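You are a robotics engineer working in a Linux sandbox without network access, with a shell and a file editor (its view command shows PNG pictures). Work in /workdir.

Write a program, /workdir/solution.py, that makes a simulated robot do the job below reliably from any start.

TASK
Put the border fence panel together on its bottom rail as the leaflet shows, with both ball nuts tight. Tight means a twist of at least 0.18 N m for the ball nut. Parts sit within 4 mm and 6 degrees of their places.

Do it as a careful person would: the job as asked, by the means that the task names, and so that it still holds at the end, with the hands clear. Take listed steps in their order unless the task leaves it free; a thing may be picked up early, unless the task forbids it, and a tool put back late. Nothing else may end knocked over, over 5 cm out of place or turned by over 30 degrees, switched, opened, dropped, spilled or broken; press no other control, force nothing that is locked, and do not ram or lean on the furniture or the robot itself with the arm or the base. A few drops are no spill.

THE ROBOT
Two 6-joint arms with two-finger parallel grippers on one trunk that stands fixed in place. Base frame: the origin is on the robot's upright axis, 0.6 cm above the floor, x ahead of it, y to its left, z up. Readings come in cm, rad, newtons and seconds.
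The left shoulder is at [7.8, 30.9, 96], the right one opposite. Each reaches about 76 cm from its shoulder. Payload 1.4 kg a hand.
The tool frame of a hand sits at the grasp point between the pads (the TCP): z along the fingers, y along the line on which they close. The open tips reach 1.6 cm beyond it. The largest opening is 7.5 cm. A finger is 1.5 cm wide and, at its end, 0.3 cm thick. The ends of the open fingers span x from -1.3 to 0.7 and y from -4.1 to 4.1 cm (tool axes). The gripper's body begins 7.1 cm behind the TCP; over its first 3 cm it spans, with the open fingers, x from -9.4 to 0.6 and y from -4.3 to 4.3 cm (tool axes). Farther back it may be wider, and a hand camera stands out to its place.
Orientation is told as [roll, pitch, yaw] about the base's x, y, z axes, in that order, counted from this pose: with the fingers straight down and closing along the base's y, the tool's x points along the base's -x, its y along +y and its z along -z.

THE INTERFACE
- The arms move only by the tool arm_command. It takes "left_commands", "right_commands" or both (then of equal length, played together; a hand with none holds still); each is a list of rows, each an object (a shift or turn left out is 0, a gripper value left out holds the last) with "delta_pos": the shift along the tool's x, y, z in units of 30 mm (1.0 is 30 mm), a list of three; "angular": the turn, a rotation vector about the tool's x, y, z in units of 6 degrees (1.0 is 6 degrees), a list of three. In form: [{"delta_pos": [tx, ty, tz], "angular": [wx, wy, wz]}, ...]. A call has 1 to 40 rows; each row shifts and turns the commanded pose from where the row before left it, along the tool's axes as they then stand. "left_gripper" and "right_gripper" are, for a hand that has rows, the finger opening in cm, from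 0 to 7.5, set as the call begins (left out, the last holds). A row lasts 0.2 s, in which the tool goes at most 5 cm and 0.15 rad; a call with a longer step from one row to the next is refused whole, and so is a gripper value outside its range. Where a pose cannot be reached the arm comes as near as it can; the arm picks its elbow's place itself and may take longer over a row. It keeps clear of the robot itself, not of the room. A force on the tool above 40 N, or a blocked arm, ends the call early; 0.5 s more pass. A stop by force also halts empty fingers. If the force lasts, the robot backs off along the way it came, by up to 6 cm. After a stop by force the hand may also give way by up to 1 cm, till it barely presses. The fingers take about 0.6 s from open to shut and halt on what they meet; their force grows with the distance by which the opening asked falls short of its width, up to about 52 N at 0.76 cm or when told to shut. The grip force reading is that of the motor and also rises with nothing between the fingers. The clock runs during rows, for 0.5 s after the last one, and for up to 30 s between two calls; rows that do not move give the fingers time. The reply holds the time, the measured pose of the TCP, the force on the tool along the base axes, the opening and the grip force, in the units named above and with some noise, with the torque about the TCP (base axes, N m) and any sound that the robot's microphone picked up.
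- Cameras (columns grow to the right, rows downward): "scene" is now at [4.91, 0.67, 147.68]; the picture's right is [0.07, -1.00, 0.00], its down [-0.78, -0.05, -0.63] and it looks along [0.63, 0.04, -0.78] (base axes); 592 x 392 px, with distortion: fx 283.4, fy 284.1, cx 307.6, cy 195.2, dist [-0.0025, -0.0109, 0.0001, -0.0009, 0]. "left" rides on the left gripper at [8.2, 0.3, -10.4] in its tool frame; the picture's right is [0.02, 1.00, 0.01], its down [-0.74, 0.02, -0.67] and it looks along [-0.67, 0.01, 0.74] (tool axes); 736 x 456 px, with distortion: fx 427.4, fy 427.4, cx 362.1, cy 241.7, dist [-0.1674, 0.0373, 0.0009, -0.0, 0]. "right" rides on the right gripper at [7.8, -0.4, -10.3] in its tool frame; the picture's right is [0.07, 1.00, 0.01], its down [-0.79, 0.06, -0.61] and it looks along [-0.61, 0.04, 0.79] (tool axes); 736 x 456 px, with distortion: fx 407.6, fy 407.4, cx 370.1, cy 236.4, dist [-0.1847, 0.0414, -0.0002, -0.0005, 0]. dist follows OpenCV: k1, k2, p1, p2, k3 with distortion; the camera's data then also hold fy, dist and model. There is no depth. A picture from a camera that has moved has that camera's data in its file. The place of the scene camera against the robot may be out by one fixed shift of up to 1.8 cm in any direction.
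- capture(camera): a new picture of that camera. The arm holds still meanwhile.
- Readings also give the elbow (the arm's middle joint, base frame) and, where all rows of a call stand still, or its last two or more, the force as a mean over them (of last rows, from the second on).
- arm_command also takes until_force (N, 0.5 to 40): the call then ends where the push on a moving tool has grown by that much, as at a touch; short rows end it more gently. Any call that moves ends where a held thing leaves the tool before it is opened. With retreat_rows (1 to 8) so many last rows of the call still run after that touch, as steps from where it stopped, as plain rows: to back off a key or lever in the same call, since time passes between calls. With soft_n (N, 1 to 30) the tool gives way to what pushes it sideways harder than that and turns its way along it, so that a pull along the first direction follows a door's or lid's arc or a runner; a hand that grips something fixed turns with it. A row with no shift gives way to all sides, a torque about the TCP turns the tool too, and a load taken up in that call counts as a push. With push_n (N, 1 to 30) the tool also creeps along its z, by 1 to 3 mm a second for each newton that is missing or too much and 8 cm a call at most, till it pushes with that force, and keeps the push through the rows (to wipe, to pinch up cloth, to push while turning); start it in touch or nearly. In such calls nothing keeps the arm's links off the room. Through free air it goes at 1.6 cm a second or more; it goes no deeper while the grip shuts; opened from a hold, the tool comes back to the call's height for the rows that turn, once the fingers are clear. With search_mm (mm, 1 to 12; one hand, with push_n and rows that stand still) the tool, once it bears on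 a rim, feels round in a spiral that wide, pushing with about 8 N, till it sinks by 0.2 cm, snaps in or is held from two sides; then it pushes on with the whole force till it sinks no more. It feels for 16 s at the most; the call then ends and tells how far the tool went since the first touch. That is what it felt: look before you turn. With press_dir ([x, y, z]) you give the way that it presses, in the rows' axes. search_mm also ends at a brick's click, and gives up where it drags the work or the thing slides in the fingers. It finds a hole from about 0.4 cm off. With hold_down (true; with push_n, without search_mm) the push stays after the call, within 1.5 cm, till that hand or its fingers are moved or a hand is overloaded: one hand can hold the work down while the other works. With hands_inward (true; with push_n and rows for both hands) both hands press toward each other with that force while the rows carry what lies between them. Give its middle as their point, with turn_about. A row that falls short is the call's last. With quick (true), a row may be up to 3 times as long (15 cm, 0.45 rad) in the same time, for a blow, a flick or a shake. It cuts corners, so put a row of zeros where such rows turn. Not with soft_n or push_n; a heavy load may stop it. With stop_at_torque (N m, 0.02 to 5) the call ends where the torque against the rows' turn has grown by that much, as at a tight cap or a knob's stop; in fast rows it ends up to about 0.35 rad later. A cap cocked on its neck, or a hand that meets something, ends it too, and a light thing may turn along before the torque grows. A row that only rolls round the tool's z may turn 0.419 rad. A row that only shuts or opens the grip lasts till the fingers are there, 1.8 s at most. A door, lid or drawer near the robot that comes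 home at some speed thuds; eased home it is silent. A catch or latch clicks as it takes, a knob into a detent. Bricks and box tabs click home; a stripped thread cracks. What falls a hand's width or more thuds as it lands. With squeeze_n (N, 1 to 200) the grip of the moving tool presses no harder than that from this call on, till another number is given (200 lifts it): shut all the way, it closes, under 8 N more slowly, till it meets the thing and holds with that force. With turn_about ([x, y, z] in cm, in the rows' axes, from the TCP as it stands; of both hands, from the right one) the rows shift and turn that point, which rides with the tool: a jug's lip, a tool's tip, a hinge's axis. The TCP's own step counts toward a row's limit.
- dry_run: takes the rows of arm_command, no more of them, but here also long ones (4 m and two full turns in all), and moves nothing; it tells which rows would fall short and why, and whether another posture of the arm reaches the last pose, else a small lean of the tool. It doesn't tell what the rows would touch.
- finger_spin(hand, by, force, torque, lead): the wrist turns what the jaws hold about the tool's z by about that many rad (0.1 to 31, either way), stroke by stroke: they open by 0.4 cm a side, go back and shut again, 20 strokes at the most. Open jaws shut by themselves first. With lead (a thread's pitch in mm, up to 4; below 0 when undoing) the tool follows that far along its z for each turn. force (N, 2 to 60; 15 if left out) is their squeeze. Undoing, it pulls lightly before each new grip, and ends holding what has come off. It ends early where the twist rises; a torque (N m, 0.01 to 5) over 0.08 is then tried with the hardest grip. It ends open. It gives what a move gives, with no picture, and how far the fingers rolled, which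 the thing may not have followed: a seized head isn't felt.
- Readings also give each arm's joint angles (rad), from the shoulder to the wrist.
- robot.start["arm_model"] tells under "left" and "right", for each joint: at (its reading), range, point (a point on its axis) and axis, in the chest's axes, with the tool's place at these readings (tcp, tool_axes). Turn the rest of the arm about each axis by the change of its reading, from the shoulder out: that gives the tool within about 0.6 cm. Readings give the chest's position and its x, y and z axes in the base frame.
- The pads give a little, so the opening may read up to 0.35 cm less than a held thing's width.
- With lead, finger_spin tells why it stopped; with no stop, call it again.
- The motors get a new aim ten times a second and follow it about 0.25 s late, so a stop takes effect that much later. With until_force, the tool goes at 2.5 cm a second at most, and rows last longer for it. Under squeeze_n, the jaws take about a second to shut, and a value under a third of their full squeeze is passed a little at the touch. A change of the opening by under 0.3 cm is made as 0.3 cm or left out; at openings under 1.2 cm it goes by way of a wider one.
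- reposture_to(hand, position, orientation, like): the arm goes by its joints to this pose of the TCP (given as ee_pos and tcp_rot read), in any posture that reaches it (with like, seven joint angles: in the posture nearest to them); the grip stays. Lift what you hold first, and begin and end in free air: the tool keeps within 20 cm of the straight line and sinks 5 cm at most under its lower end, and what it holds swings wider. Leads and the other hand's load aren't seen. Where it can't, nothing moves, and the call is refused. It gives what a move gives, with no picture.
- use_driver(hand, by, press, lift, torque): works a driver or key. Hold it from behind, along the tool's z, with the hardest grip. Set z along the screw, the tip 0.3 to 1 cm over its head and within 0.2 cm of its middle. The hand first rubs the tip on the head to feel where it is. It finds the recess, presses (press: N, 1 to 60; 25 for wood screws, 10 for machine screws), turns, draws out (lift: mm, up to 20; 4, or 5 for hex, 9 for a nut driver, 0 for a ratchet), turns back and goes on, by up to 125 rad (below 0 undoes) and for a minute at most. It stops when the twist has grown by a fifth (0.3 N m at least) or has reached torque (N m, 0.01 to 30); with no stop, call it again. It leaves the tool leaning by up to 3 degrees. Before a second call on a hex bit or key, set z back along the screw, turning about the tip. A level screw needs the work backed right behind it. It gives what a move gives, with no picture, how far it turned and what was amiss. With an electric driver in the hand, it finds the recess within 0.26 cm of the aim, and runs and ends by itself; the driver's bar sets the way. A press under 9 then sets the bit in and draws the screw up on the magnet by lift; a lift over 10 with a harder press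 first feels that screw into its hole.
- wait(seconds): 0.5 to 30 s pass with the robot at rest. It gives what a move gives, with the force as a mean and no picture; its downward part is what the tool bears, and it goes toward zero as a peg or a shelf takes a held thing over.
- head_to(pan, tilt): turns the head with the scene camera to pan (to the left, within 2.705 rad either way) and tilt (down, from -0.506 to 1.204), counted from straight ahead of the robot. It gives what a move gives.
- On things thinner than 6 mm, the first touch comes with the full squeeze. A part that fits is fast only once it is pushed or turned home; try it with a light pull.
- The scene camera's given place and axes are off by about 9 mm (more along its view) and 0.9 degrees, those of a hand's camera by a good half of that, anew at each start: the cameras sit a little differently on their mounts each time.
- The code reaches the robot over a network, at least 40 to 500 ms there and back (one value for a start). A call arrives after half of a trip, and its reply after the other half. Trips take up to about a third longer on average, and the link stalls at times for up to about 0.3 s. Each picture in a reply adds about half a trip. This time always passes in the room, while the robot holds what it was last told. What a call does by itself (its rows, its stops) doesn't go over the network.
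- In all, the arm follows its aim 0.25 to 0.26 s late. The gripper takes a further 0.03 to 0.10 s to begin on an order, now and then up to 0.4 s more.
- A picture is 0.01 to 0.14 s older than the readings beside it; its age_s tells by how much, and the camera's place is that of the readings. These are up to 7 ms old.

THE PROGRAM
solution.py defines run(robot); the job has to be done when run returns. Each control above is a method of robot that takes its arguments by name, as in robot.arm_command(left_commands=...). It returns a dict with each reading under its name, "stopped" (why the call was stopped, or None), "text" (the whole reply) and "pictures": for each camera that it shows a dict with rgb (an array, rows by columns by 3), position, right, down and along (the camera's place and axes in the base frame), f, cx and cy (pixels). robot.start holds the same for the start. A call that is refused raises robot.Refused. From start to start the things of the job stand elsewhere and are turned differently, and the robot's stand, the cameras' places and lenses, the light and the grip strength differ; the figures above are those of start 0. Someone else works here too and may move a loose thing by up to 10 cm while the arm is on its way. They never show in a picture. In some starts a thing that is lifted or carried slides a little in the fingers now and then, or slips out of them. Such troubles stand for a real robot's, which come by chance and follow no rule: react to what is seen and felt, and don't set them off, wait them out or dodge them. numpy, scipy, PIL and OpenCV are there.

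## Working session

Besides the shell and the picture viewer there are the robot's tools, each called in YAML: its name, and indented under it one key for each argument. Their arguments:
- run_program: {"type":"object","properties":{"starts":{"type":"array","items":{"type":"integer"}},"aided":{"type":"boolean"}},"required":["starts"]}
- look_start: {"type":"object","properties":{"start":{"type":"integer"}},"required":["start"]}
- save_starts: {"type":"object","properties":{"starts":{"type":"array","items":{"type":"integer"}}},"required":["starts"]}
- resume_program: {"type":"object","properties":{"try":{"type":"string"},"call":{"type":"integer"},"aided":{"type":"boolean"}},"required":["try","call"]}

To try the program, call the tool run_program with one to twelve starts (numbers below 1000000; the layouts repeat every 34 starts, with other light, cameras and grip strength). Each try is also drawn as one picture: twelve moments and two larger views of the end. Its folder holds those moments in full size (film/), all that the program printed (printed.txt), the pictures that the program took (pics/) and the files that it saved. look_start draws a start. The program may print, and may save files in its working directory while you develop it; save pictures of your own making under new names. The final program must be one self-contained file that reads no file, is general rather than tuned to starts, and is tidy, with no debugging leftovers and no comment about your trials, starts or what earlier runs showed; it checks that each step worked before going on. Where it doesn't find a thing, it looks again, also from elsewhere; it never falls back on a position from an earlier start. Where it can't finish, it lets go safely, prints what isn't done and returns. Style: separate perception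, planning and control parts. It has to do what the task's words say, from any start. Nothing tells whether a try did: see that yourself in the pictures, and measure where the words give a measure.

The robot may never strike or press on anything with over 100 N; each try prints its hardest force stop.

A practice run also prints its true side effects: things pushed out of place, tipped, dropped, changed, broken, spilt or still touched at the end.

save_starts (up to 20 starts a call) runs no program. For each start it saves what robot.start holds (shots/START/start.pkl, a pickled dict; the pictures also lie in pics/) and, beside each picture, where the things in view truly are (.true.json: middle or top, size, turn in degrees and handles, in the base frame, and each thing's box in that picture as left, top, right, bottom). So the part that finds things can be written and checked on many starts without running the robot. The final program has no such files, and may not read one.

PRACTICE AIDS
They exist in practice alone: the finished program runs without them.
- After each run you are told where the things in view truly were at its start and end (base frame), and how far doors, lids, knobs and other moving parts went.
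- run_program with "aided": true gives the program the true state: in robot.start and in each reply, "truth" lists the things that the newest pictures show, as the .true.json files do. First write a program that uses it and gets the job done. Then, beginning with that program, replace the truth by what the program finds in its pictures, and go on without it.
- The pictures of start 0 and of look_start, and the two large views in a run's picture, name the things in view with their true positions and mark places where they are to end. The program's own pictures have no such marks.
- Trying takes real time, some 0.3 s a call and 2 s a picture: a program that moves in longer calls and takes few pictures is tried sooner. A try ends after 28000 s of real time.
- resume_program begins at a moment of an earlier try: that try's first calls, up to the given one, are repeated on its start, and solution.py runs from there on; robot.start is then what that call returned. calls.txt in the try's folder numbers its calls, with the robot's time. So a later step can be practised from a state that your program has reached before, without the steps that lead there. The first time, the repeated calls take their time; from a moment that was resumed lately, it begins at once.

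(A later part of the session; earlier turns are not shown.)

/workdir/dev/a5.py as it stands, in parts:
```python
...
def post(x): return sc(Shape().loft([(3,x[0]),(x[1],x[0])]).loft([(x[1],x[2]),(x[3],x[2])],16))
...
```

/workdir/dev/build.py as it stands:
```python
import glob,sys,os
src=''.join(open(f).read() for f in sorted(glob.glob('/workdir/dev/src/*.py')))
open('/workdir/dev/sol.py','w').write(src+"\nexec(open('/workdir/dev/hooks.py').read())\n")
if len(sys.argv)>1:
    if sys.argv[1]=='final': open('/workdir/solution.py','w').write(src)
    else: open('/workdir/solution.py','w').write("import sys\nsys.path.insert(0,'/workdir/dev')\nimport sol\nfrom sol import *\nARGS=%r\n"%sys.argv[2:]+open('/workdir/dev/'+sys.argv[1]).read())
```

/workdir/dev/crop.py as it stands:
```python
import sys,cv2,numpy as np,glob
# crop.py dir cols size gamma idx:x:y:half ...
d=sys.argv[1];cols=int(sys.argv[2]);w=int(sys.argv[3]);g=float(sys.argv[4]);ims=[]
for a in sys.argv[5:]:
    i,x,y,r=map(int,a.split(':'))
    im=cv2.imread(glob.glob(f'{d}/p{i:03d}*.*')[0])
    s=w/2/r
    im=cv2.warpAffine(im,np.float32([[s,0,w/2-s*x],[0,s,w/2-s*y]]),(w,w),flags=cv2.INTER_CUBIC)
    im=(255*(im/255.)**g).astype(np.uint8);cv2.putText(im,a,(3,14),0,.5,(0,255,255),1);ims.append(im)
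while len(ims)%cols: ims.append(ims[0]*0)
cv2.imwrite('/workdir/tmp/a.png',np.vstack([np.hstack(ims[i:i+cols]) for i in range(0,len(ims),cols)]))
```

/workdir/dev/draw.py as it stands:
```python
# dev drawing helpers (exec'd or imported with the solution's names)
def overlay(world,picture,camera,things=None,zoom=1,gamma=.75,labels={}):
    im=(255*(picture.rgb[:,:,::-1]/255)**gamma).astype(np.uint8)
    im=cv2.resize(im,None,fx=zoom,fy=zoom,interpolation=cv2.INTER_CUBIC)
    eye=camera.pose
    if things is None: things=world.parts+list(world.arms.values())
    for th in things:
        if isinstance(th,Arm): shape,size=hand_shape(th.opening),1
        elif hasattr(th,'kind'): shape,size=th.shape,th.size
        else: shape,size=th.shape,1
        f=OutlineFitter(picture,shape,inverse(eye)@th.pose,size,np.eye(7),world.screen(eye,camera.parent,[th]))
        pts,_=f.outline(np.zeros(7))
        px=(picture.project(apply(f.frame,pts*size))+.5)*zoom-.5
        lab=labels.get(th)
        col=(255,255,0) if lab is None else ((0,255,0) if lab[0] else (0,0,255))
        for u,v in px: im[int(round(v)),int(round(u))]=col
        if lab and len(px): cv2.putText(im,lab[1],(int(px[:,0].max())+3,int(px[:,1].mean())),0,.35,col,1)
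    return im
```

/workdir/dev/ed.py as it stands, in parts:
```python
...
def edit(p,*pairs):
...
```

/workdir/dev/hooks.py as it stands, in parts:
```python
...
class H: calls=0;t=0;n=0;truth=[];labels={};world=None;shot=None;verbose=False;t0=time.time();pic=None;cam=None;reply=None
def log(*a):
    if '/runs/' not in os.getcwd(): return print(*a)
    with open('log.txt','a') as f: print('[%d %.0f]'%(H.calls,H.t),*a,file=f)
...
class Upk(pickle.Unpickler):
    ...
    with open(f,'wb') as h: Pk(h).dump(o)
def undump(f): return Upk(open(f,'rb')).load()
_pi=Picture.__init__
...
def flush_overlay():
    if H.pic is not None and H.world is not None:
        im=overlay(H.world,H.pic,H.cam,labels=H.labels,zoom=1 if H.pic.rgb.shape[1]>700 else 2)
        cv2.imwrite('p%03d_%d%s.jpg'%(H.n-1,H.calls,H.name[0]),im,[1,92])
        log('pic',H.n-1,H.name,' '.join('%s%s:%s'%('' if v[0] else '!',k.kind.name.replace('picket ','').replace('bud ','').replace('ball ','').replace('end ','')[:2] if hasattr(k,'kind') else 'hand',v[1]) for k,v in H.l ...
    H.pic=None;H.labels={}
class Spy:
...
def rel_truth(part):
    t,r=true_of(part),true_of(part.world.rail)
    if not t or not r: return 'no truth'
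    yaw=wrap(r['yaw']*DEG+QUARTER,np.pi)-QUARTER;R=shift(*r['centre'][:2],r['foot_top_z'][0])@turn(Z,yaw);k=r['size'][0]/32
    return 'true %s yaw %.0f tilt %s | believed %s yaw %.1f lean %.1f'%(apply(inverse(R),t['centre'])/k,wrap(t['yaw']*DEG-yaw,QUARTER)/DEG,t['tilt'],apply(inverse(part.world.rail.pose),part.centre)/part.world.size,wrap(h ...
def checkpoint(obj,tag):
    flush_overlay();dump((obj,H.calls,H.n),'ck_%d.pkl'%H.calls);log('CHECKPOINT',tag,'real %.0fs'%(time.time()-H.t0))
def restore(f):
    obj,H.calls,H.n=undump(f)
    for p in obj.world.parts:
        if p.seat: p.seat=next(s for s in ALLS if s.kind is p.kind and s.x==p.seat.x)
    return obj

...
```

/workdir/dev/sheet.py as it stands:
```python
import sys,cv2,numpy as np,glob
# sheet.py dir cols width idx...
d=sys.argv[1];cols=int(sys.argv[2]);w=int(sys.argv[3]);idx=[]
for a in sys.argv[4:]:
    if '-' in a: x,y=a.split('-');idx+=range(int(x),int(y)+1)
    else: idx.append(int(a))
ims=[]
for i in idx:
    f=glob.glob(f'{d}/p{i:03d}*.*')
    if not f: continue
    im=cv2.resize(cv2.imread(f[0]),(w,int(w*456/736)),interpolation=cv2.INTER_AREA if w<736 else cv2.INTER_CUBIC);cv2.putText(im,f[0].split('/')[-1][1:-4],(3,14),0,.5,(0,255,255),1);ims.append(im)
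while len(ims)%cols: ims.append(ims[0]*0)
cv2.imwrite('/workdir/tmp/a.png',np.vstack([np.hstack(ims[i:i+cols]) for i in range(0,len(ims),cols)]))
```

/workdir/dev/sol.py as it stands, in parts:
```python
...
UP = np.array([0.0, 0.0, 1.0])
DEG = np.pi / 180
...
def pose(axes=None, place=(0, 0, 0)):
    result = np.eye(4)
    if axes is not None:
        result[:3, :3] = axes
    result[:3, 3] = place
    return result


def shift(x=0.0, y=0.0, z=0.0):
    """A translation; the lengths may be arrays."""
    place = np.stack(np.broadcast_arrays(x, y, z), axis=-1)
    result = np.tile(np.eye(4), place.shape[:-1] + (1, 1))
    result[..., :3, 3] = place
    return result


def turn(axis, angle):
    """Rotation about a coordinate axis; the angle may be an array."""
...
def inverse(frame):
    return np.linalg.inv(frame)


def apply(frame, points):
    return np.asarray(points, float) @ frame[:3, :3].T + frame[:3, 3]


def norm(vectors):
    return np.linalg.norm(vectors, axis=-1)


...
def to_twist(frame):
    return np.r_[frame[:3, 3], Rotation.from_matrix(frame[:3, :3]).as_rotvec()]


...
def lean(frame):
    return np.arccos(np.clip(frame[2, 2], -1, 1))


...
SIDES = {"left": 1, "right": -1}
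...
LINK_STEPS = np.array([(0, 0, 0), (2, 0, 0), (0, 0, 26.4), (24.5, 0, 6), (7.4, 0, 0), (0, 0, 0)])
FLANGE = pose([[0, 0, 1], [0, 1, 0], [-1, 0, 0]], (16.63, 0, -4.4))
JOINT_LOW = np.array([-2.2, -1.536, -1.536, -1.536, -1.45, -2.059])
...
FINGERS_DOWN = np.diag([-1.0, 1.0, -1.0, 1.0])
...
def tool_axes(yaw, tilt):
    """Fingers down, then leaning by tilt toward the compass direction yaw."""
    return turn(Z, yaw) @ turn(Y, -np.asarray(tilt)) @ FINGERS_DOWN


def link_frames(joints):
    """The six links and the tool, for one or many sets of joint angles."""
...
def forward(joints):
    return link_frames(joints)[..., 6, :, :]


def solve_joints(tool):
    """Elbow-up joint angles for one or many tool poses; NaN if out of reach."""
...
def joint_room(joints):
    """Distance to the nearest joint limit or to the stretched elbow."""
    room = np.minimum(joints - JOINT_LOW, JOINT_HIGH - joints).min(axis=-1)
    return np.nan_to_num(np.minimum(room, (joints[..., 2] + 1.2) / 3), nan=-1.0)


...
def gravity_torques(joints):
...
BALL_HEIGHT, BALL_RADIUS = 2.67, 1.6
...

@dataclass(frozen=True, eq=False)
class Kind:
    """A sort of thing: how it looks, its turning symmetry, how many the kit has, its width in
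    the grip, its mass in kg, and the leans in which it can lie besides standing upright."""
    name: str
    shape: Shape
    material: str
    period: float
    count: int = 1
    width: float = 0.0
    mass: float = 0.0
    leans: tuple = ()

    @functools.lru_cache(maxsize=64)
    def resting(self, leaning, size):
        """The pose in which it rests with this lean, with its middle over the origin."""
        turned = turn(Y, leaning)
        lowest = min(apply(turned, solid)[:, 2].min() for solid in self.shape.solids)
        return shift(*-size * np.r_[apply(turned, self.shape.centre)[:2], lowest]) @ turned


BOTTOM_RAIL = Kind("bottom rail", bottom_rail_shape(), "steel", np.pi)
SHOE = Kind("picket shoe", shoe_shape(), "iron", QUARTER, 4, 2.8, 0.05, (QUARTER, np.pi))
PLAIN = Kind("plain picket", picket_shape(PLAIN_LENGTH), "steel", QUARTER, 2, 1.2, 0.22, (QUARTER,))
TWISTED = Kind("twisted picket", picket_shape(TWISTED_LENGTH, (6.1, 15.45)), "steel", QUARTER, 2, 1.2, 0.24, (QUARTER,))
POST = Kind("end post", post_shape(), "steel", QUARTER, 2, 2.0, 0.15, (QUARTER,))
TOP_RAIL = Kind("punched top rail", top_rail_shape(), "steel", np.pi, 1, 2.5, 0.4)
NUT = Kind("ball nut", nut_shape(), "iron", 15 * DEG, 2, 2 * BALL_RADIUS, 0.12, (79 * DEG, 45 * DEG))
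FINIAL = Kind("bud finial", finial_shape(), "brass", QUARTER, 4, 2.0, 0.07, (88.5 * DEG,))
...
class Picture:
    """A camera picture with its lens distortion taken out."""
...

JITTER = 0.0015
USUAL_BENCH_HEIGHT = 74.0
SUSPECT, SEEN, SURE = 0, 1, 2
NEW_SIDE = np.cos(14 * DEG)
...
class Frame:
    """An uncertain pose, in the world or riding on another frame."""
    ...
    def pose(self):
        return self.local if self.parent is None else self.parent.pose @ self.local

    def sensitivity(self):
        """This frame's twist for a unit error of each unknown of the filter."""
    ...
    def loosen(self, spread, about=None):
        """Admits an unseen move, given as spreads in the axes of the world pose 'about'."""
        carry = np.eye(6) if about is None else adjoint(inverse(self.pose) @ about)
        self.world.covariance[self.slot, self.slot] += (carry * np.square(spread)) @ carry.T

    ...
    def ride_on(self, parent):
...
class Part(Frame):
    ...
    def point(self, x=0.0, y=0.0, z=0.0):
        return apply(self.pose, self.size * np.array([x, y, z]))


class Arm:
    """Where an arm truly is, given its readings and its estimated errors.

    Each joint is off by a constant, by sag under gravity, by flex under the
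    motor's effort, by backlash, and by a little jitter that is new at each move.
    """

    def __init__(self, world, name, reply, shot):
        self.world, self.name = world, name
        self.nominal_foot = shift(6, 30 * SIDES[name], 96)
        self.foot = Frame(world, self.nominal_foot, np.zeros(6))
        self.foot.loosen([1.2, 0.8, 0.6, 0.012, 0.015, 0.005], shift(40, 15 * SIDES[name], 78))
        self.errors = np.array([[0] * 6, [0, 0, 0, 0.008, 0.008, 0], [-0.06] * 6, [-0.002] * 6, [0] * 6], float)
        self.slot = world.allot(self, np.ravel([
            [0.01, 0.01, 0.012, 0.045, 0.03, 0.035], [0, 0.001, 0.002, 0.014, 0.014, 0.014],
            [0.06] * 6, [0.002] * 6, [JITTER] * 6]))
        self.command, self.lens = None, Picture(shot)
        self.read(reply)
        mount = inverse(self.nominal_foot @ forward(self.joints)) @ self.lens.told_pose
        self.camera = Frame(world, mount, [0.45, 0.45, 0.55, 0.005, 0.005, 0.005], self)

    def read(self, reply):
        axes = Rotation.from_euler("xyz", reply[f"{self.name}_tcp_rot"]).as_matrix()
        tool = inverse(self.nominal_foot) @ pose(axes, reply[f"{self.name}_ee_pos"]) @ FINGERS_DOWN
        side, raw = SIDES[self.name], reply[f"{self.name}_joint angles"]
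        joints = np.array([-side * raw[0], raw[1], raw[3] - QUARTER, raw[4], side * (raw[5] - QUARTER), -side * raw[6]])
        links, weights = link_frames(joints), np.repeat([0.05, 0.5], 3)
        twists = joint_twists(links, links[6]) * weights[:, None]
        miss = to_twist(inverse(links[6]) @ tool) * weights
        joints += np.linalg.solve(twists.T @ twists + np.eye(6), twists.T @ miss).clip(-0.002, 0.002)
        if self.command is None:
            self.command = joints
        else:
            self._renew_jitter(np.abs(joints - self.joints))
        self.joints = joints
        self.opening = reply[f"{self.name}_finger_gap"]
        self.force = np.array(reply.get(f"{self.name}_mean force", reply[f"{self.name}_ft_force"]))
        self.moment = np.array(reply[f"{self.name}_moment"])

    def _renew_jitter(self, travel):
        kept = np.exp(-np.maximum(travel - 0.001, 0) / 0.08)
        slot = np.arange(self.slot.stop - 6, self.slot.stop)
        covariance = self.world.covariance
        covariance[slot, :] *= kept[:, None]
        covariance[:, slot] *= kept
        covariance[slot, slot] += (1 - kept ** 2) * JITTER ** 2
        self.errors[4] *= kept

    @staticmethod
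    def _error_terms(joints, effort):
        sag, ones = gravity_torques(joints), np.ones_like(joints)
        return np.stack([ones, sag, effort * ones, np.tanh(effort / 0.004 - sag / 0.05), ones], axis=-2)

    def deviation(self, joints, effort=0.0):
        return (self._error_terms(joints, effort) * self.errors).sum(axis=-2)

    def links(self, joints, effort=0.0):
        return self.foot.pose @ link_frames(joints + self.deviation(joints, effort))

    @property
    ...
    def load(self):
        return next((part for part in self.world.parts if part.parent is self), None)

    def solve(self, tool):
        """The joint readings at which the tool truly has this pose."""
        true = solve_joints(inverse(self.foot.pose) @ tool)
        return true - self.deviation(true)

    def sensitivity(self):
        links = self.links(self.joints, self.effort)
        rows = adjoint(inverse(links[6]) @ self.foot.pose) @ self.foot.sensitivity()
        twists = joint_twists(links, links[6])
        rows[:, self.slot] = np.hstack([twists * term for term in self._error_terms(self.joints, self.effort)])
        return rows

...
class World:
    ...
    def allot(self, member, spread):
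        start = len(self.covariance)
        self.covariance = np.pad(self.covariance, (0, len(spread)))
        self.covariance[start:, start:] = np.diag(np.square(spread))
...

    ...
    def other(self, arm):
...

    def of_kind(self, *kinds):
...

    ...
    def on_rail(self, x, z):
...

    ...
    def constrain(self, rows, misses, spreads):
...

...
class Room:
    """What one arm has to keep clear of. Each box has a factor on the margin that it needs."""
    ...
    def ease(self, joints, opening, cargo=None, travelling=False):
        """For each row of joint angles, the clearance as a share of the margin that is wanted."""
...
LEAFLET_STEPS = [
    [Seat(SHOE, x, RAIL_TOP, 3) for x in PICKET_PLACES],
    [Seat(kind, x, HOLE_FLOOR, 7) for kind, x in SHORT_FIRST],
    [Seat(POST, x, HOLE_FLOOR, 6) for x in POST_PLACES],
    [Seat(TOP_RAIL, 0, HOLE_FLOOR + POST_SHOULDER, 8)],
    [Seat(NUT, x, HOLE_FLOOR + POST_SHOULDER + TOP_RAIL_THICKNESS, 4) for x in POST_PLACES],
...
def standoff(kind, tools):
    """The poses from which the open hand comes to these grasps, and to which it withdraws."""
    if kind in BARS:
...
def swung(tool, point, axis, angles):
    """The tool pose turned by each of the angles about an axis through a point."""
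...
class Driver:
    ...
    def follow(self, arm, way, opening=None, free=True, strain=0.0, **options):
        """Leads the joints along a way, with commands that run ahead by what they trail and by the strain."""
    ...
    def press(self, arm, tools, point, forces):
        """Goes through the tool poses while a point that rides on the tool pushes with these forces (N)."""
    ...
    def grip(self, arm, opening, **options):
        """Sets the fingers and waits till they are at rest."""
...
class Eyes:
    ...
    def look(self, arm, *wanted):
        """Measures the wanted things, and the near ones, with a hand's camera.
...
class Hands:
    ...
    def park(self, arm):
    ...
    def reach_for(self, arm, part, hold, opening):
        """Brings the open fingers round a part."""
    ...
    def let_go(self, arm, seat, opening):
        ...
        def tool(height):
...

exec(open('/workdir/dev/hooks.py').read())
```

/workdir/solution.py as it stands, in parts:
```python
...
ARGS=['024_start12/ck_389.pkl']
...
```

```bash
cd /workdir/dev; ls -d ../runs/02[1-5]*; cat > t1.py <<'E'
from sol import *
import glob,re
rows=[]
for d in sorted(glob.glob('../runs/02[2-5]*')):
    cks=sorted(glob.glob(d+'/ck_*.pkl'),key=lambda f:int(re.findall(r'ck_(\d+)',f)[0]))
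    if not cks or '024_start8' in d: continue
    try: j=undump(cks[-1])[0]
    except Exception as e: print(d,e);continue
    w=j.world;st=int(d.split('start')[-1]);r=[t for t in saved_truth(st) if t['name']=='bottom rail'][0]
    off=np.r_[r['centre'][:2],r['foot_top_z'][0]]-w.rail.pose[:3,3]
    if norm(off)>4: continue
    print(d[8:],off)
    for a in w.arms.values():
        s=SIDES[a.name];o=[]
        for p in((42,10,85),(42,25,85),(35,25,96),(45,25,80)):
            T=shift(p[0],s*p[1],p[2])@FINGERS_DOWN;q=solve_joints(inverse(a.nominal_foot)@T);o.append(a.links(q)[6,:3,3]+off-T[:3,3])
        rows.append(np.ravel(o))
        print('  ',a.name[0],a.foot.pose[:3,3]+off-a.nominal_foot[:3,3],np.round(to_twist(a.foot.pose)[3:]*1e3),np.round(a.errors[0]*1e3),np.round(a.errors[1]*1e3)[3:],np.round(o[1],1))
print(np.mean(rows,0),np.std(rows,0))
E
OMP_NUM_THREADS=1 python3 t1.py
```

```text
../runs/021_start0
../runs/021_start13
../runs/021_start6
../runs/022_start1
../runs/022_start13
../runs/022_start17
../runs/022_start19
../runs/022_start2
../runs/022_start4
../runs/023_start10
../runs/023_start12
../runs/023_start8
../runs/024_start10
../runs/024_start12
../runs/024_start16
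../runs/024_start8
../runs/025_start8
022_start1 [ 1.13  0.54 -0.45]
   l [ 1.86  0.47 -0.71] [  3. -14.   0.] [  3.  -0.  -1.  92. -27.  28.] [ 6. 13. -0.] [-0.1  0.6  0.2]
   r [ 0.    0.27 -0.2 ] [  0. -14.   0.] [  1.  -4.   7. -10. -11. -66.] [ 5.  4. -0.] [ 0.1 -0.2 -0. ]
022_start13 [ 0.39 -0.01 -0.09]
   l [ 1.47  0.42 -0.79] [  4. -18.  -1.] [ -0.   3. -12. 101.  16. -48.] [7. 8. 1.] [-0.   0.7  0.2]
   r [ 0.44 -0.49 -0.02] [ -8. -10.  -0.] [ -5.  -1.  -0.  21.  35. -19.] [ 1.  5. -0.] [-0.  -0.3  0.2]
022_start17 [-0.23 -0.8   0.44]
   l [ 1.13 -0.5  -0.42] [ -1. -17.   1.] [ 7. -9. 11. 52.  7. 23.] [6. 4. 1.] [0.  0.1 0.1]
   r [ 2.42 -0.52 -0.37] [  3. -11.   2.] [  7.   5.   1.  62.   9. -42.] [11.  4. -0.] [ 0.7 -0.4 -0.1]
022_start19 [0.12 1.35 0.08]
   l [-0.23  0.97 -0.18] [ 4. -9. -1.] [ -7.  -9.  -3. -13. -31. -15.] [ 4.  8. -0.] [0.1 0.1 0. ]
   r [-0.64  0.86 -0.54] [ -4. -20.  -2.] [-12.   2.  -2.   6.   2. -56.] [ 1. 10. -0.] [-0.6  0.1 -0.1]
022_start2 [ 0.91  0.44 -0.08]
   l [-1.32  0.29  0.01] [ -0. -10.   1.] [  2.   1.  -7. -41.  -7. -10.] [ 4.  8. -0.] [0.1 0.1 0.1]
   r [ 1.58  0.4  -1.06] [ -5. -21.   0.] [ -1.   7. -15. 103. -17. -42.] [ 8.  5. -2.] [-0.1 -0.4  0.1]
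022_start4 [-3.38 -1.32  0.27]
   l [-1.72 -0.57  0.11] [ -2. -16.   0.] [  7.  10.  -8. -54.  25.  89.] [-2.  1.  1.] [-0.1  0.4  0. ]
   r [-6.42 -0.3  -0.3 ] [  1. -13.  -2.] [  1.  -9.  -3. -67.  41. -65.] [ 6. 19. -1.] [-4.8  0.3 -0.1]
023_start10 [-0.31 -0.15  0.37]
   l [ 0.65  0.32 -0.1 ] [ -0. -23.   1.] [  8.   6.   8.  15. -31. -15.] [ 4. 12. -2.] [0.  0.1 0. ]
   r [ 0.7  -0.23 -0.09] [  1. -10.   1.] [ 2. -4.  3. 10. -2. 54.] [ 4.  4. -1.] [0.2 0.  0. ]
023_start12 [1.53 0.21 0.02]
   l [ 1.09  0.5  -0.02] [  2. -33.   1.] [  6.  13.   3.   4. -29.  -1.] [-1.  5. -1.] [0.7 0.5 0. ]
   r [ 3.62 -0.4  -0.83] [-5. -4.  1.] [ -4. -20.   6. 136.  23.  -0.] [-1.  2.  2.] [ 0.5 -0.5  0.2]
023_start8 [-0.65 -0.34  0.42]
   l [-1.11  0.1  -0.11] [  0. -14.  -1.] [ -1.   7. -11. -33.  12. -55.] [ 4.  9. -0.] [ 0.  -0.1 -0.1]
   r [ 1.01 -0.62 -0.01] [  1. -15.   1.] [ 1.  2.  3. 16. 20. 41.] [ 2.  7. -1.] [ 0.2 -0.2 -0. ]
024_start10 [-0.05 -0.11  0.06]
   l [ 0.39  0.12 -0.08] [  1. -21.   2.] [ 12.   4.   8.  17. -31. -17.] [ 1.  7. -0.] [-0.1  0.1  0.1]
   r [ 0.77 -0.5   0.14] [-4. -3.  2.] [ 5. -4.  2. 10. -0. 51.] [ 5.  2. -0.] [ 0.3 -0.1  0.1]
024_start12 [0.76 1.   0.04]
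   l [ 0.37  0.54 -0.26] [  2. -35.   1.] [  1.   8.  13.   4. -29.  -3.] [3. 2. 0.] [-0.1  0.2 -0. ]
   r [ 2.63 -0.22 -0.99] [-4. -6.  1.] [ -7. -18.   1. 126.  22.   1.] [7. 7. 3.] [-0.4 -0.5  0. ]
024_start16 [ 0.42 -0.15  0.13]
   l [ 1.02  0.03 -0.32] [ -1. -13.  -2.] [ -4.  -1.   6.  35.  23. -21.] [5. 5. 2.] [ 0.1  0.3 -0. ]
   r [ 1.94 -0.24 -0.35] [ 0. -8.  3.] [ 10.  -1.   2.  73. -27.  46.] [ 7. -3. -1.] [ 0.1 -0.2  0.1]
[-0.1  -0.06 -0.07 -0.15  0.04  0.04 -0.2   0.01  0.07 -0.14  0.05  0.02] [1.1  0.78 0.08 1.01 0.33 0.08 1.04 0.33 0.11 1.   0.34 0.08]
```

```bash
cd /workdir/dev; cat ed.py; python3 - <<'E'
from ed import edit
edit('30',
'''JITTER = 0.0015
''','''JITTER = 0.0015
LARGEST_ELBOW_ERROR = 0.16
''',
'''    Each joint is off by a constant, by sag under gravity, by flex under the
    motor's effort, by backlash, and by a little jitter that is new at each move.
''','''    Each joint is off by a constant, by sag under gravity, by flex under the motor's effort,
    by backlash, by more near full stretch, and by a little jitter that is new at each move.
    The foot seems shifted by so much that fingers pointing down are about where they are read.
''',
('''        self.foot = Frame(world, self.nominal_foot, np.zeros(6))''','''    def read(self'''),
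'''        self.foot = Frame(world, self.nominal_foot @ turn(Y, -0.015), [2.5, 2.0, 1.5, 0.006, 0.01, 0.005])
        self.errors = np.array([[0] * 6, [0, 0, 0, 0.006, 0.006, 0], [-0.06] * 6, [-0.002] * 6, [0] * 6, [0] * 6], float)
        self.slot = world.allot(self, np.ravel([
            [0.01, 0.01, 0.012, 0.065, 0.03, 0.045], [0, 0.001, 0.002, 0.006, 0.008, 0.008],
            [0.06] * 6, [0.002] * 6, [0.03] * 6, [JITTER] * 6]))
        usual = shift(42, 25 * SIDES[name], 85) @ FINGERS_DOWN
        self.joints = self.command = solve_joints(inverse(self.nominal_foot) @ usual)
        world.constrain(self.sensitivity()[:3], apply(inverse(self.pose), usual[:3, 3]), [0.4, 0.4, 0.2])
        self.command, self.lens = None, Picture(shot)
        self.read(reply)
        mount = inverse(self.nominal_foot @ forward(self.joints)) @ self.lens.told_pose
        self.camera = Frame(world, mount, [0.45, 0.45, 0.55, 0.005, 0.005, 0.005], self)

''',
'''        self.errors[4] *= kept
''','''        self.errors[-1] *= kept
''',
('''    @staticmethod
    def _error_terms''','''    def deviation'''),
'''    def _stretch(self, joints):
        """The share of the foot's seeming shift that is lost, since a nearly straight elbow cannot account for it."""
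        half_bend = (joints[..., 2] - STRAIGHT_ELBOW) / 2
        x, y, z = (self.foot.pose - self.nominal_foot)[:3, 3]
        bearing, slant = joints[..., 0], joints[..., 1] + half_bend
        outward = (x * np.cos(bearing) + y * np.sin(bearing)) * np.sin(slant) + z * np.cos(slant)
        utmost = np.maximum(half_bend - np.copysign(LARGEST_ELBOW_ERROR / 2, outward), 0)
        possible = FULL_SPAN * np.abs(np.cos(utmost) - np.cos(half_bend))
        return np.maximum(1 - possible / (np.abs(outward) + 1e-6), 0)

    def _stand(self, joints):
        lost = np.multiply.outer((self.nominal_foot - self.foot.pose)[:2, 3], self._stretch(joints))
        return shift(*lost) @ self.foot.pose

    def _error_terms(self, joints, effort):
        sag, ones = gravity_torques(joints), np.ones_like(joints)
        backlash = np.tanh(effort / 0.004 - sag / 0.05)
        return np.stack([ones, sag, effort * ones, backlash, self._stretch(joints)[..., None] * ones, ones], axis=-2)

''',
'''        return self.foot.pose @ link_frames(joints + self.deviation(joints, effort))
''','''        true = joints + self.deviation(joints, effort)
        return self._stand(true)[..., None, :, :] @ link_frames(true)
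''',
'''        true = solve_joints(inverse(self.foot.pose) @ tool)
''','''        true = solve_joints(inverse(self.foot.pose) @ tool)
        far = self._stretch(true) > 0
        for _ in range(5 * far.any()):
            true[far] = solve_joints(inverse(self._stand(true[far])) @ tool[far])
''')
edit('10','''FLANGE = pose(''','''FULL_SPAN, STRAIGHT_ELBOW = 51.6, -1.33
FLANGE = pose(''')
s=open('hooks.py').read()
s=s.replace('''def undump(f): return Upk(open(f,'rb')).load()''','''def migrate(w):
    for a in w.arms.values():
        if len(a.errors)==5:
            at=a.slot.start+24;C=np.insert(np.insert(w.covariance,[at]*6,0,0),[at]*6,0,1);C[at:at+6,at:at+6]=np.eye(6)*.03**2;w.covariance=C;a.errors=np.insert(a.errors,4,0,0)
            for m in w.members:
                if m.slot.start>a.slot.start: m.slot=slice(m.slot.start+6,m.slot.stop+6)
            a.slot=slice(a.slot.start,a.slot.stop+6)
def undump(f):
    o=Upk(open(f,'rb')).load();w=o.get('world') if isinstance(o,dict) else getattr(o[0],'world',None) if isinstance(o,tuple) else None
    if w: migrate(w)
    return o''')
open('hooks.py','w').write(s)
E
python3 build.py; cat > t1.py <<'E'
from sol import *
o=undump('../runs/030_start12/out.pkl')
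for i,d in enumerate(o):
    w=undump('../runs/030_start12/raw/%03d.pkl'%(84+i))['world'];arm=w.arms['right']
    arm.foot.local=shift(1.0,.83,.12)@arm.foot.local
    if arm._stretch(arm.joints)>0 or i<4: print(d['q'],'%.2f'%arm._stretch(arm.joints),np.array(d['t']['centre'])-arm.load.centre, 1e3*(arm.solve(arm.links(arm.joints)[6])-arm.joints))
w=world_of(3)
for a in w.arms.values(): print(a.foot.pose[:3,3],a.errors[0],np.sqrt(np.diag(a.camera.sensitivity()@w.covariance@a.camera.sensitivity().T))*(1,1,1,57,57,57))
E
OMP_NUM_THREADS=1 python3 t1.py
```

```text
import glob
def edit(p,*pairs):
    p=glob.glob('/workdir/dev/src/'+p+'*')[0] if p[0].isdigit() else '/workdir/dev/'+p
    s=open(p).read()
    for a,b in zip(pairs[::2],pairs[1::2]):
        if isinstance(a,tuple):
            assert s.count(a[0])==1,(p,a,s.count(a[0]));i=s.index(a[0]);j=s.index(a[1],i+1) if a[1] else len(s);s=s[:i]+b+s[j:]
        else:
            assert s.count(a)==1,(p,a,s.count(a));s=s.replace(a,b)
    open(p,'w').write(s)
[-0.61  0.2   0.2   0.61  0.39 -1.  ] 0.00 [ 0.2  -0.04  0.01] [-0.    0.17  0.2   1.3   0.16  0.12]
[-0.58  0.29  0.06  0.67  0.32 -0.98] 0.00 [ 0.24  0.05 -0.01] [0.   0.16 0.2  1.31 0.15 0.12]
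[-0.54  0.36 -0.07  0.75  0.25 -0.97] 0.00 [ 0.09  0.05 -0.03] [-0.    0.16  0.2   1.34  0.15  0.12]
[-0.51  0.44 -0.2   0.82  0.19 -0.96] 0.00 [ 0.13  0.03 -0.05] [0.   0.16 0.21 1.36 0.17 0.12]
[-0.48  0.52 -0.33  0.89  0.13 -0.95] 0.03 [-0.23  0.06 -0.07] [-0.    0.16  0.21  1.37  0.25  0.11]
[-0.44  0.61 -0.46  0.97  0.06 -0.94] 0.19 [-0.32 -0.19 -0.13] [-0.    0.14  0.23  1.38  0.26  0.11]
[-0.41  0.69 -0.59  1.04 -0.01 -0.93] 0.34 [-0.32 -0.36 -0.08] [-0.01  0.09  0.3   1.36  0.15  0.1 ]
[-0.37  0.78 -0.74  1.13 -0.07 -0.91] 0.50 [-0.36 -0.55 -0.1 ] [-0.02 -0.09  0.61  1.24  0.09  0.09]
[-0.34  0.84 -0.84  1.19 -0.14 -0.9 ] 0.60 [-0.47 -0.73 -0.19] [-0.05 -0.56  1.47  0.84  0.08  0.06]
[-0.54  0.81 -0.43  0.21 -0.66 -0.29] 0.27 [-0.4  -0.37 -0.08] [-0.    0.08  0.15  0.8  -0.24 -0.02]
[-0.66  0.79 -0.48  1.21  0.03 -0.59] 0.23 [-0.25 -0.16 -0.09] [-0.    0.15  0.25  0.24  0.29  0.09]
[-0.37  0.6  -0.27  1.37 -0.17 -0.6 ] 0.10 [-0.2  -0.11 -0.05] [-0.    0.16  0.22  1.41  0.13  0.1 ]
[-0.11  0.48 -0.19  1.22  0.64 -0.83] 0.01 [-0.11 -0.05  0.04] [-0.    0.16  0.21  0.22  0.07  0.09]
[-0.45  0.66 -0.38  0.53  0.42 -1.11] 0.19 [-0.18 -0.22 -0.05] [-0.    0.12  0.19  1.17  0.19  0.1 ]
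[ 5.94 29.98 95.65] [-0.  0.  0. -0. -0. -0.] [0.94 1.12 0.7  2.84 2.52 2.55]
[  5.94 -29.98  95.65] [ 0.  0.  0. -0.  0.  0.] [0.86 1.06 0.65 3.18 2.18 2.47]
```

```bash
cd /workdir/dev; sed -i 's/LARGEST_ELBOW_ERROR = 0.16/LARGEST_ELBOW_ERROR = 0.15/' src/30_belief.py; tail -14 ../runs/028_start12/log.txt | cut -c1-260; python3 sheet.py ../runs/028_start12 2 736 $(ls ../runs/028_start12/p*.jpg | tail -2 | sed 's/.*\/p\([0-9]*\)_.*/\1/' | sed 's/^0*//')
```

```text
[495 873] pic 107 right !bo:0.58/13 nu:0.98/2 !fi:0.23/7 fi:0.86/0
[495 873] CHECKPOINT  real 40s
[499 884] pic 108 right po:0.77/6 nu:0.84/2 pu:0.88/11 !tw:0.04/0 pl:0.94/3
[502 890] pic 109 left po:0.93/2 nu:0.94/1 pu:0.83/33 tw:0.88/16 pl:0.77/4
[505 895] doubt 0.04367099343521812 no truth true [-14.09   0.03  10.21] yaw 0 tilt 0 | believed [-14.08  -0.02  10.2 ] yaw -0.3 lean 0.1
[505 895] pic 110 left bo:0.83/1 po:0.74/10 nu:0.88/1 pu:0.74/4 !tw:0.63/1
[508 899]    settle 3 0.73 [-0.06 -0.04 -0.51] -> [-0.    0.02  0.06] F [ 1.3  0.9 -1.2]
[509 899] no truth
[509 899] pic 111 left bo:0.82/0 po:0.94/2 nu:0.89/2 pu:0.75/2 tw:0.79/1
[509 899] CHECKPOINT above real 70s
[512 902] no truth [ 0.08  0.27 -0.24]
[512 902] pic 112 left bo:0.85/1 po:0.98/7 nu:0.90/3 pu:0.77/0 tw:0.82/1
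[512 902] CHECKPOINT on real 77s
[512 902] []
```

View /workdir/tmp/a.png

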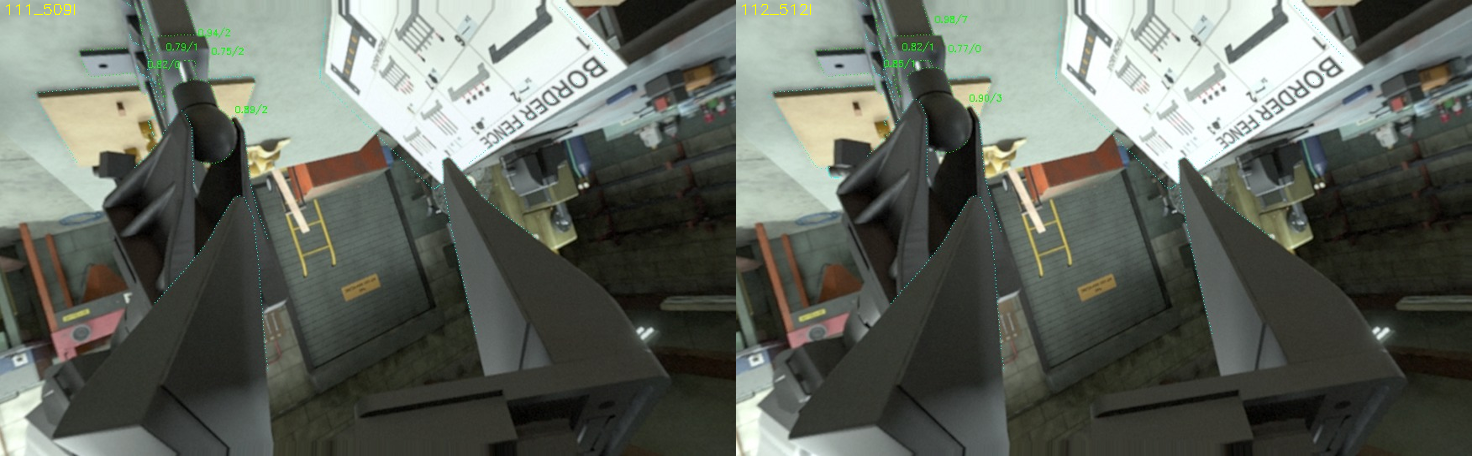

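```bash
cd /workdir/dev; python3 crop.py ../runs/028_start12 2 600 0.7 111:195:100:70 112:195:100:70; tail -4 ../runs/028_start12/joints.txt; cat ../runs/028_start12/calls.txt | tail -4 | cut -c1-300
```

```text
507 897.6 right ball_nut 3.12 0.6039 0.2807 0.4274 -0.4941 0.3209 -0.1082 0.0061 -0.0277 -0.0014 -0.0497 -0.0057 0.0060 1.0000 -1.0000 1.0000 -1.0000 -1.0000 1.0000 3.2000 2.5000 -2.7000 -0.0400 0.0100 0.0300
508 898.6 right ball_nut 3.12 0.6105 0.2762 0.4273 -0.4941 0.3205 -0.1171 0.0043 -0.0278 -0.0034 -0.0397 -0.0006 -0.0001 1.0000 -1.0000 1.0000 -1.0000 -1.0000 -1.0000 1.3000 0.9000 -1.2000 0.0000 0.0700 -0.0600
510 901.5 right ball_nut 3.12 0.6061 0.2975 0.4579 -0.5686 0.3209 -0.1099 -0.0026 0.0128 0.0137 -0.0525 -0.0056 0.0069 -1.0000 1.0000 1.0000 -1.0000 -1.0000 1.0000 -0.1000 -0.6000 3.2000 -0.1300 0.2700 0.0400
511 902.4 left - 7.48 -0.1837 0.3842 -0.3369 0.8567 -0.5940 0.8777 0.0038 -0.0038 0.0136 -0.0055 -0.0068 0.0098 1.0000 1.0000 -1.0000 1.0000 -1.0000 1.0000 -4.3200 -0.4500 -2.4200 0.0200 -0.0300 0.0600
509 898.9 s capture
510 901.5 s arm_command
511 902.4 s arm_command
512 902.6 s capture
```

View /workdir/tmp/a.png

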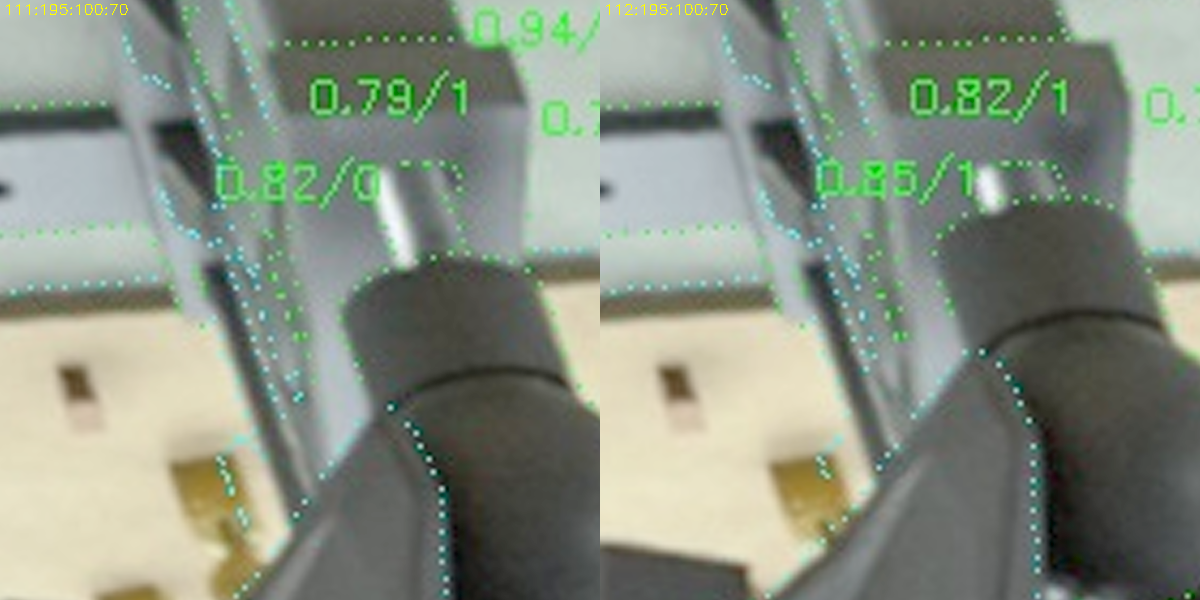

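```bash
cd /workdir/dev; python3 - <<'E'
from ed import edit
edit('52','''class MovePlanner:''','''def plan_stroke(world, nut):
    """An arm, and its tool poses against the middle of a ball nut, for the longest clockwise swing about the stud."""
    best, yaws = (0, None, None), -np.arange(0, 10, STROKE_STEP)
    for arm in world.arms.values():
        room = Room(world, arm, [nut], partner=False)
        for tilt in np.arange(-20, 90, 6) * DEG:
            tools = tool_axes(yaws, tilt) @ shift(z=-0.5)
            joints = arm.solve(shift(*nut.point(z=BALL_HEIGHT)) @ tools)
            good = (joint_room(joints) > 0.05) & (np.abs(joints[:, 4]) < 1.15)
            if good.any():
                good[good] = room.ease(joints[good], STROKE_OPENING) > 0.9
            for first, last in np.flatnonzero(np.diff(np.r_[0, good, 0])).reshape(-1, 2):
                if (last - first) * (2 - tilt) > best[0]:
                    best = (last - first) * (2 - tilt), arm, tools[first:last]
    return best[1:]


class MovePlanner:''','''EASY_MOVE = 3.0
''','''EASY_MOVE = 3.0
STROKE_STEP, STROKE_OPENING = 0.12, 5.2
''')
E
cat > e12.py <<'E'
import traceback
def run(robot):
    robot=Spy(robot);j=restore('/workdir/runs/'+ARGS[0]);H.world=w=j.world;h=j.hands;d=j.driver
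    try:
        arm=w.arms['right'];nut=arm.load;seat=LEAFLET_STEPS[4][0];post=[p for p in w.of_kind(POST) if p.seat.x==seat.x][0]
        def hgt(): return nut.point()-w.on_rail(seat.x,seat.z)[:3,3]
        c=post.point(z=18)
        d.press(arm,swung(arm.pose,c,UP,-np.arange(0,1.21,.1)),nut.point(),-2*UP);log('swung',hgt(),arm.moment,arm.force)
        h.let_go(arm,seat,5.2);j.eyes.look(arm,nut);log('released',hgt(),lean(nut.pose)/DEG);j.eyes.look(w.other(arm),nut);log('released',hgt(),lean(nut.pose)/DEG)
        h.park(w.other(arm));checkpoint(j,'released')
        arm,tools=plan_stroke(w,nut);log(arm.name,len(tools),np.arccos(-tools[0,2,2])/DEG)
        h.reach_for(arm,nut,inverse(nut.pose)@shift(*nut.point(z=BALL_HEIGHT))@tools[0],STROKE_OPENING)
        for k in range(int(ARGS[1])):
            way=arm.solve(shift(*nut.point(z=BALL_HEIGHT))@tools)
            d.grip(arm,0,squeeze_n=15);g=H.reply['right_grasp_force']
            ok=d.follow(arm,way,free=False,stop_at_torque=.25)
            log('stroke',k,ok,'gap',arm.opening,g,'M',arm.moment,'F',arm.force,'lag',1e3*(arm.command-arm.joints),'left',to_twist(inverse(arm.pose)@arm.links(way[-1])[6]))
            d.grip(arm,STROKE_OPENING)
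            i=norm(way-arm.joints).argmin()
            d.follow(arm,way[i::-1]);log('   back','M',arm.moment,to_twist(inverse(arm.pose)@arm.links(way[0])[6]))
            nut.loosen([.05,.05,.1,.01,.01,0]);j.eyes.look(arm,nut);log('   h',hgt(),lean(nut.pose)/DEG,rel_truth(nut));checkpoint(j,'')
    except Exception: log(traceback.format_exc())
    flush_overlay()
E
python3 build.py e12.py 028_start12/ck_512.pkl 8; cat > t1.py <<'E'
from sol import *
j=restore('../runs/028_start12/ck_512.pkl');w=j.world;nut=w.arms['right'].load;nut.ride_on(w.rail)
import time
for x in (-14,14):
  for dy in (0,4,8):
    nut.local=shift(x*w.size,dy,18*w.size);t=time.time()
    arm,tools=plan_stroke(w,nut);print(nut.centre,arm.name,len(tools)*.12,np.arccos(-tools[0,2,2])/DEG,time.time()-t)
E
OMP_NUM_THREADS=1 python3 t1.py
```

```text
[48.2   2.64 95.  ] left 2.4 34.00000000000001 0.07832026481628418
[52.15  2.01 95.01] left 2.04 40.00000000000001 0.06536746025085449
[56.1   1.38 95.01] left 2.16 58.00000000000001 0.061632633209228516
[ 43.67 -25.8   94.97] right 4.2 1.9999999999999472 0.0977168083190918
[ 47.62 -26.43  94.98] right 4.08 4.000000000000042 0.09449124336242676
[ 51.57 -27.06  94.98] right 3.84 10.000000000000012 0.08409786224365234
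```

resume_program:
  try: "028_start12"
  call: 512
  aided: true

```text
start 12: the program ran to its end; ended at 925 s after 9 calls; force stops 0; side effects: none; picture: runs/031_start12/film.png
truly, at the start (base frame, cm): bottom rail middle [46.8, -10.6, 76.2], turned -99.0 degrees; picket shoe middle [37.3, -1.4, 75.2], turned 117.0 degrees; plain picket middle [60.6, 29.4, 85.3], turned 84.0 degrees; bud finial middle [31.5, -15.1, 77.4], turned 165.0 degrees; picket shoe middle [51.2, 49.5, 75.2], turned -159.0 degrees; twisted picket middle [60.0, 23.4, 86.3], turned 79.0 degrees; bud finial middle [35.2, -50.3, 78.4], turned -179.0 degrees; picket shoe middle [43.5, 14.8, 76.1], turned 156.0 degrees; twisted picket middle [59.4, 17.5, 86.3], turned -94.0 degrees; bud finial middle [40.1, -41.0, 78.4], turned 86.0 degrees; picket shoe middle [30.2, -6.0, 75.2], turned -124.0 degrees; plain picket middle [58.8, 11.6, 85.3], turned -2.0 degrees; bud finial middle [47.2, -29.5, 75.4], turned 109.0 degrees; end post middle [50.4, 25.5, 84.5], turned -97.0 degrees; end post middle [49.6, 17.3, 84.5], turned -3.0 degrees; punched top rail middle [45.5, -35.3, 77.0], turned 155.0 degrees
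truly, at the end (base frame, cm): bottom rail middle [46.8, -10.6, 76.2], turned -99.0 degrees; picket shoe middle [46.4, -13.4, 78.9], turned 171.0 degrees; plain picket middle [45.5, -19.1, 85.6], turned 81.0 degrees; bud finial middle [31.5, -15.1, 77.4], turned 165.0 degrees; picket shoe middle [48.2, -2.0, 78.9], turned 171.0 degrees; twisted picket middle [47.3, -7.7, 86.6], turned 81.0 degrees; bud finial middle [35.2, -50.3, 78.4], turned -179.0 degrees; picket shoe middle [45.5, -19.1, 78.9], turned 172.0 degrees; twisted picket middle [46.4, -13.4, 86.6], turned -99.0 degrees; bud finial middle [40.1, -41.0, 78.4], turned 86.0 degrees; picket shoe middle [47.3, -7.8, 78.9], turned -99.0 degrees; plain picket middle [48.2, -2.0, 85.6], turned -9.0 degrees; bud finial middle [47.2, -29.5, 75.4], turned 109.0 degrees; end post middle [49.1, 3.7, 84.8], turned -100.0 degrees; end post middle [44.6, -24.9, 84.8], turned -9.0 degrees; punched top rail middle [46.9, -10.6, 92.4], turned -99.0 degrees
```

```bash
cd /workdir/dev; ./L 031 'XXX' 220
```

```text
/workdir/runs/031_start12
[513 906] swung [0.27 0.07 0.99] [-0.04  0.05  0.02] [-1.  -1.8 -0.4]
[518 911] released [0.15 0.07 0.94] 1.3129166729081359
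[518 911] pic 113 right nu:0.88/4 pu:0.79/7 po:0.95/1 tw:0.88/3 tw:0.85/1 pl:0.90/2
[519 911] released [0.1  0.11 0.95] 0.5325290059712349
[519 911] pic 114 left bo:0.80/8 nu:0.87/7 !pu:0.65/3 po:0.93/8 !tw:0.69/12
[520 918] CHECKPOINT released real 86s
[520 918] left 21 40.00000000000001
[521 925] Traceback (most recent call last):
  File "/workdir/dev/sol.py", line 2433, in go
    self.driver.travel(arm, joints, opening)
    ~~~~~~~~~~~~~~~~~~^^^^^^^^^^^^^^^^^^^^^^
  File "/workdir/dev/sol.py", line 2233, in travel
    raise Setback(f"the {arm.name} arm finds no way")
sol.Setback: the left arm finds no way

During handling of the above exception, another exception occurred:

Traceback (most recent call last):
  File "solution.py", line 17, in run
    h.reach_for(arm,nut,inverse(nut.pose)@shift(*nut.point(z=BALL_HEIGHT))@tools[0],STROKE_OPENING)
    ~~~~~~~~~~~^^^^^^^^^^^^^^^^^^^^^^^^^^^^^^^^^^^^^^^^^^^^^^^^^^^^^^^^^^^^^^^^^^^^^^^^^^^^^^^^^^^^
  File "/workdir/dev/sol.py", line 2470, in reach_for
    self.go(arm, arm.solve(standoff(part.kind, part.pose @ hold)), opening)
    ~~~~~~~^^^^^^^^^^^^^^^^^^^^^^^^^^^^^^^^^^^^^^^^^^^^^^^^^^^^^^^^^^^^^^^^
  File "/workdir/dev/sol.py", line 2436, in go
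    self.driver.travel(arm, joints, opening)
    ~~~~~~~~~~~~~~~~~~^^^^^^^^^^^^^^^^^^^^^^
  File "/workdir/dev/sol.py", line 2233, in travel
    raise Setback(f"the {arm.name} arm finds no way")
sol.Setback: the left arm finds no way
```

```bash
cd /workdir/dev; python3 - <<'E'
from ed import edit
edit('52',('def plan_stroke(','class MovePlanner:'),'''@dataclass
class Stroke:
    """Tool poses against the middle of a ball nut that swing clockwise about its stud, and one to come in by."""
    arm: Arm
    tools: np.ndarray
    entry: np.ndarray
    merit: float


def plan_stroke(world, nut):
    """The longest stroke, preferably with the fingers pointing down, or None."""
    strokes, yaws = [], -np.arange(0, 10, STROKE_STEP)
    for arm in world.arms.values():
        room = Room(world, arm, [nut], partner=False)
        for tilt in np.arange(-20, 90, 6) * DEG:
            tools = tool_axes(yaws, tilt) @ shift(z=-0.5)
            joints = arm.solve(shift(*nut.point(z=BALL_HEIGHT)) @ np.array([tools, standoff(NUT, tools)]))
            good = (joint_room(joints) > 0.05) & (np.abs(joints[..., 4]) < 1.15)
            if good.any():
                good[good] = room.ease(joints[good], STROKE_OPENING) > 0.9
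            for first, last in np.flatnonzero(np.diff(np.r_[0, good[0], 0])).reshape(-1, 2):
                entries = tools[first:last][good[1, first:last]]
                if len(entries):
                    strokes.append(Stroke(arm, tools[first:last], entries[len(entries) // 2], (last - first) * (2 - tilt)))
    return max(strokes, key=lambda stroke: stroke.merit, default=None)


''')
edit('e12.py',("        arm=w.arms['right'];nut","        for k in range"),'''        seat=LEAFLET_STEPS[4][0];nut=[p for p in w.parts if p.seat is seat][0]
        def hgt(): return nut.point()-w.on_rail(seat.x,seat.z)[:3,3]
        if not hasattr(j,'st'):
            j.st=st=plan_stroke(w,nut);arm=st.arm;log(arm.name,len(st.tools),np.arccos(-st.tools[0,2,2])/DEG)
            h.reach_for(arm,nut,inverse(nut.pose)@shift(*nut.point(z=BALL_HEIGHT))@st.entry,STROKE_OPENING)
            way=arm.solve(shift(*nut.point(z=BALL_HEIGHT))@st.tools);d.follow(arm,way[norm(way-arm.joints).argmin()::-1])
        arm,tools=j.st.arm,j.st.tools
''')
E
python3 build.py e12.py 031_start12/ck_520.pkl 24
```

```text
(no output)
```

resume_program:
  try: "031_start12"
  call: 520
  aided: true

```text
start 12: the program ran to its end; ended at 1365 s after 175 calls; force stops 0; side effects: the hand isn't clear of fence ball1; picture: runs/032_start12/film.png
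truly, at the start (base frame, cm): bottom rail middle [46.8, -10.6, 76.2], turned -99.0 degrees; picket shoe middle [37.3, -1.4, 75.2], turned 117.0 degrees; plain picket middle [60.6, 29.4, 85.3], turned 84.0 degrees; bud finial middle [31.5, -15.1, 77.4], turned 165.0 degrees; picket shoe middle [51.2, 49.5, 75.2], turned -159.0 degrees; twisted picket middle [60.0, 23.4, 86.3], turned 79.0 degrees; bud finial middle [35.2, -50.3, 78.4], turned -179.0 degrees; picket shoe middle [43.5, 14.8, 76.1], turned 156.0 degrees; twisted picket middle [59.4, 17.5, 86.3], turned -94.0 degrees; bud finial middle [40.1, -41.0, 78.4], turned 86.0 degrees; picket shoe middle [30.2, -6.0, 75.2], turned -124.0 degrees; plain picket middle [58.8, 11.6, 85.3], turned -2.0 degrees; bud finial middle [47.2, -29.5, 75.4], turned 109.0 degrees; end post middle [50.4, 25.5, 84.5], turned -97.0 degrees; end post middle [49.6, 17.3, 84.5], turned -3.0 degrees; punched top rail middle [45.5, -35.3, 77.0], turned 155.0 degrees
truly, at the end (base frame, cm): bottom rail middle [46.8, -10.6, 76.2], turned -99.0 degrees; picket shoe middle [46.4, -13.4, 78.9], turned 171.0 degrees; plain picket middle [45.5, -19.1, 85.6], turned 81.0 degrees; bud finial middle [31.5, -15.1, 77.4], turned 165.0 degrees; picket shoe middle [48.2, -2.0, 78.9], turned 171.0 degrees; twisted picket middle [47.3, -7.7, 86.6], turned 81.0 degrees; bud finial middle [35.2, -50.3, 78.4], turned -179.0 degrees; picket shoe middle [45.5, -19.1, 78.9], turned 172.0 degrees; twisted picket middle [46.4, -13.4, 86.6], turned -99.0 degrees; bud finial middle [40.1, -41.0, 78.4], turned 86.0 degrees; picket shoe middle [47.3, -7.7, 78.9], turned -99.0 degrees; plain picket middle [48.2, -2.0, 85.6], turned -9.0 degrees; bud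 finial middle [47.2, -29.5, 75.4], turned 109.0 degrees; end post middle [49.1, 3.7, 84.8], turned -100.0 degrees; end post middle [44.6, -24.9, 84.8], turned -9.0 degrees; punched top rail middle [46.8, -10.6, 92.4], turned -99.0 degrees
```

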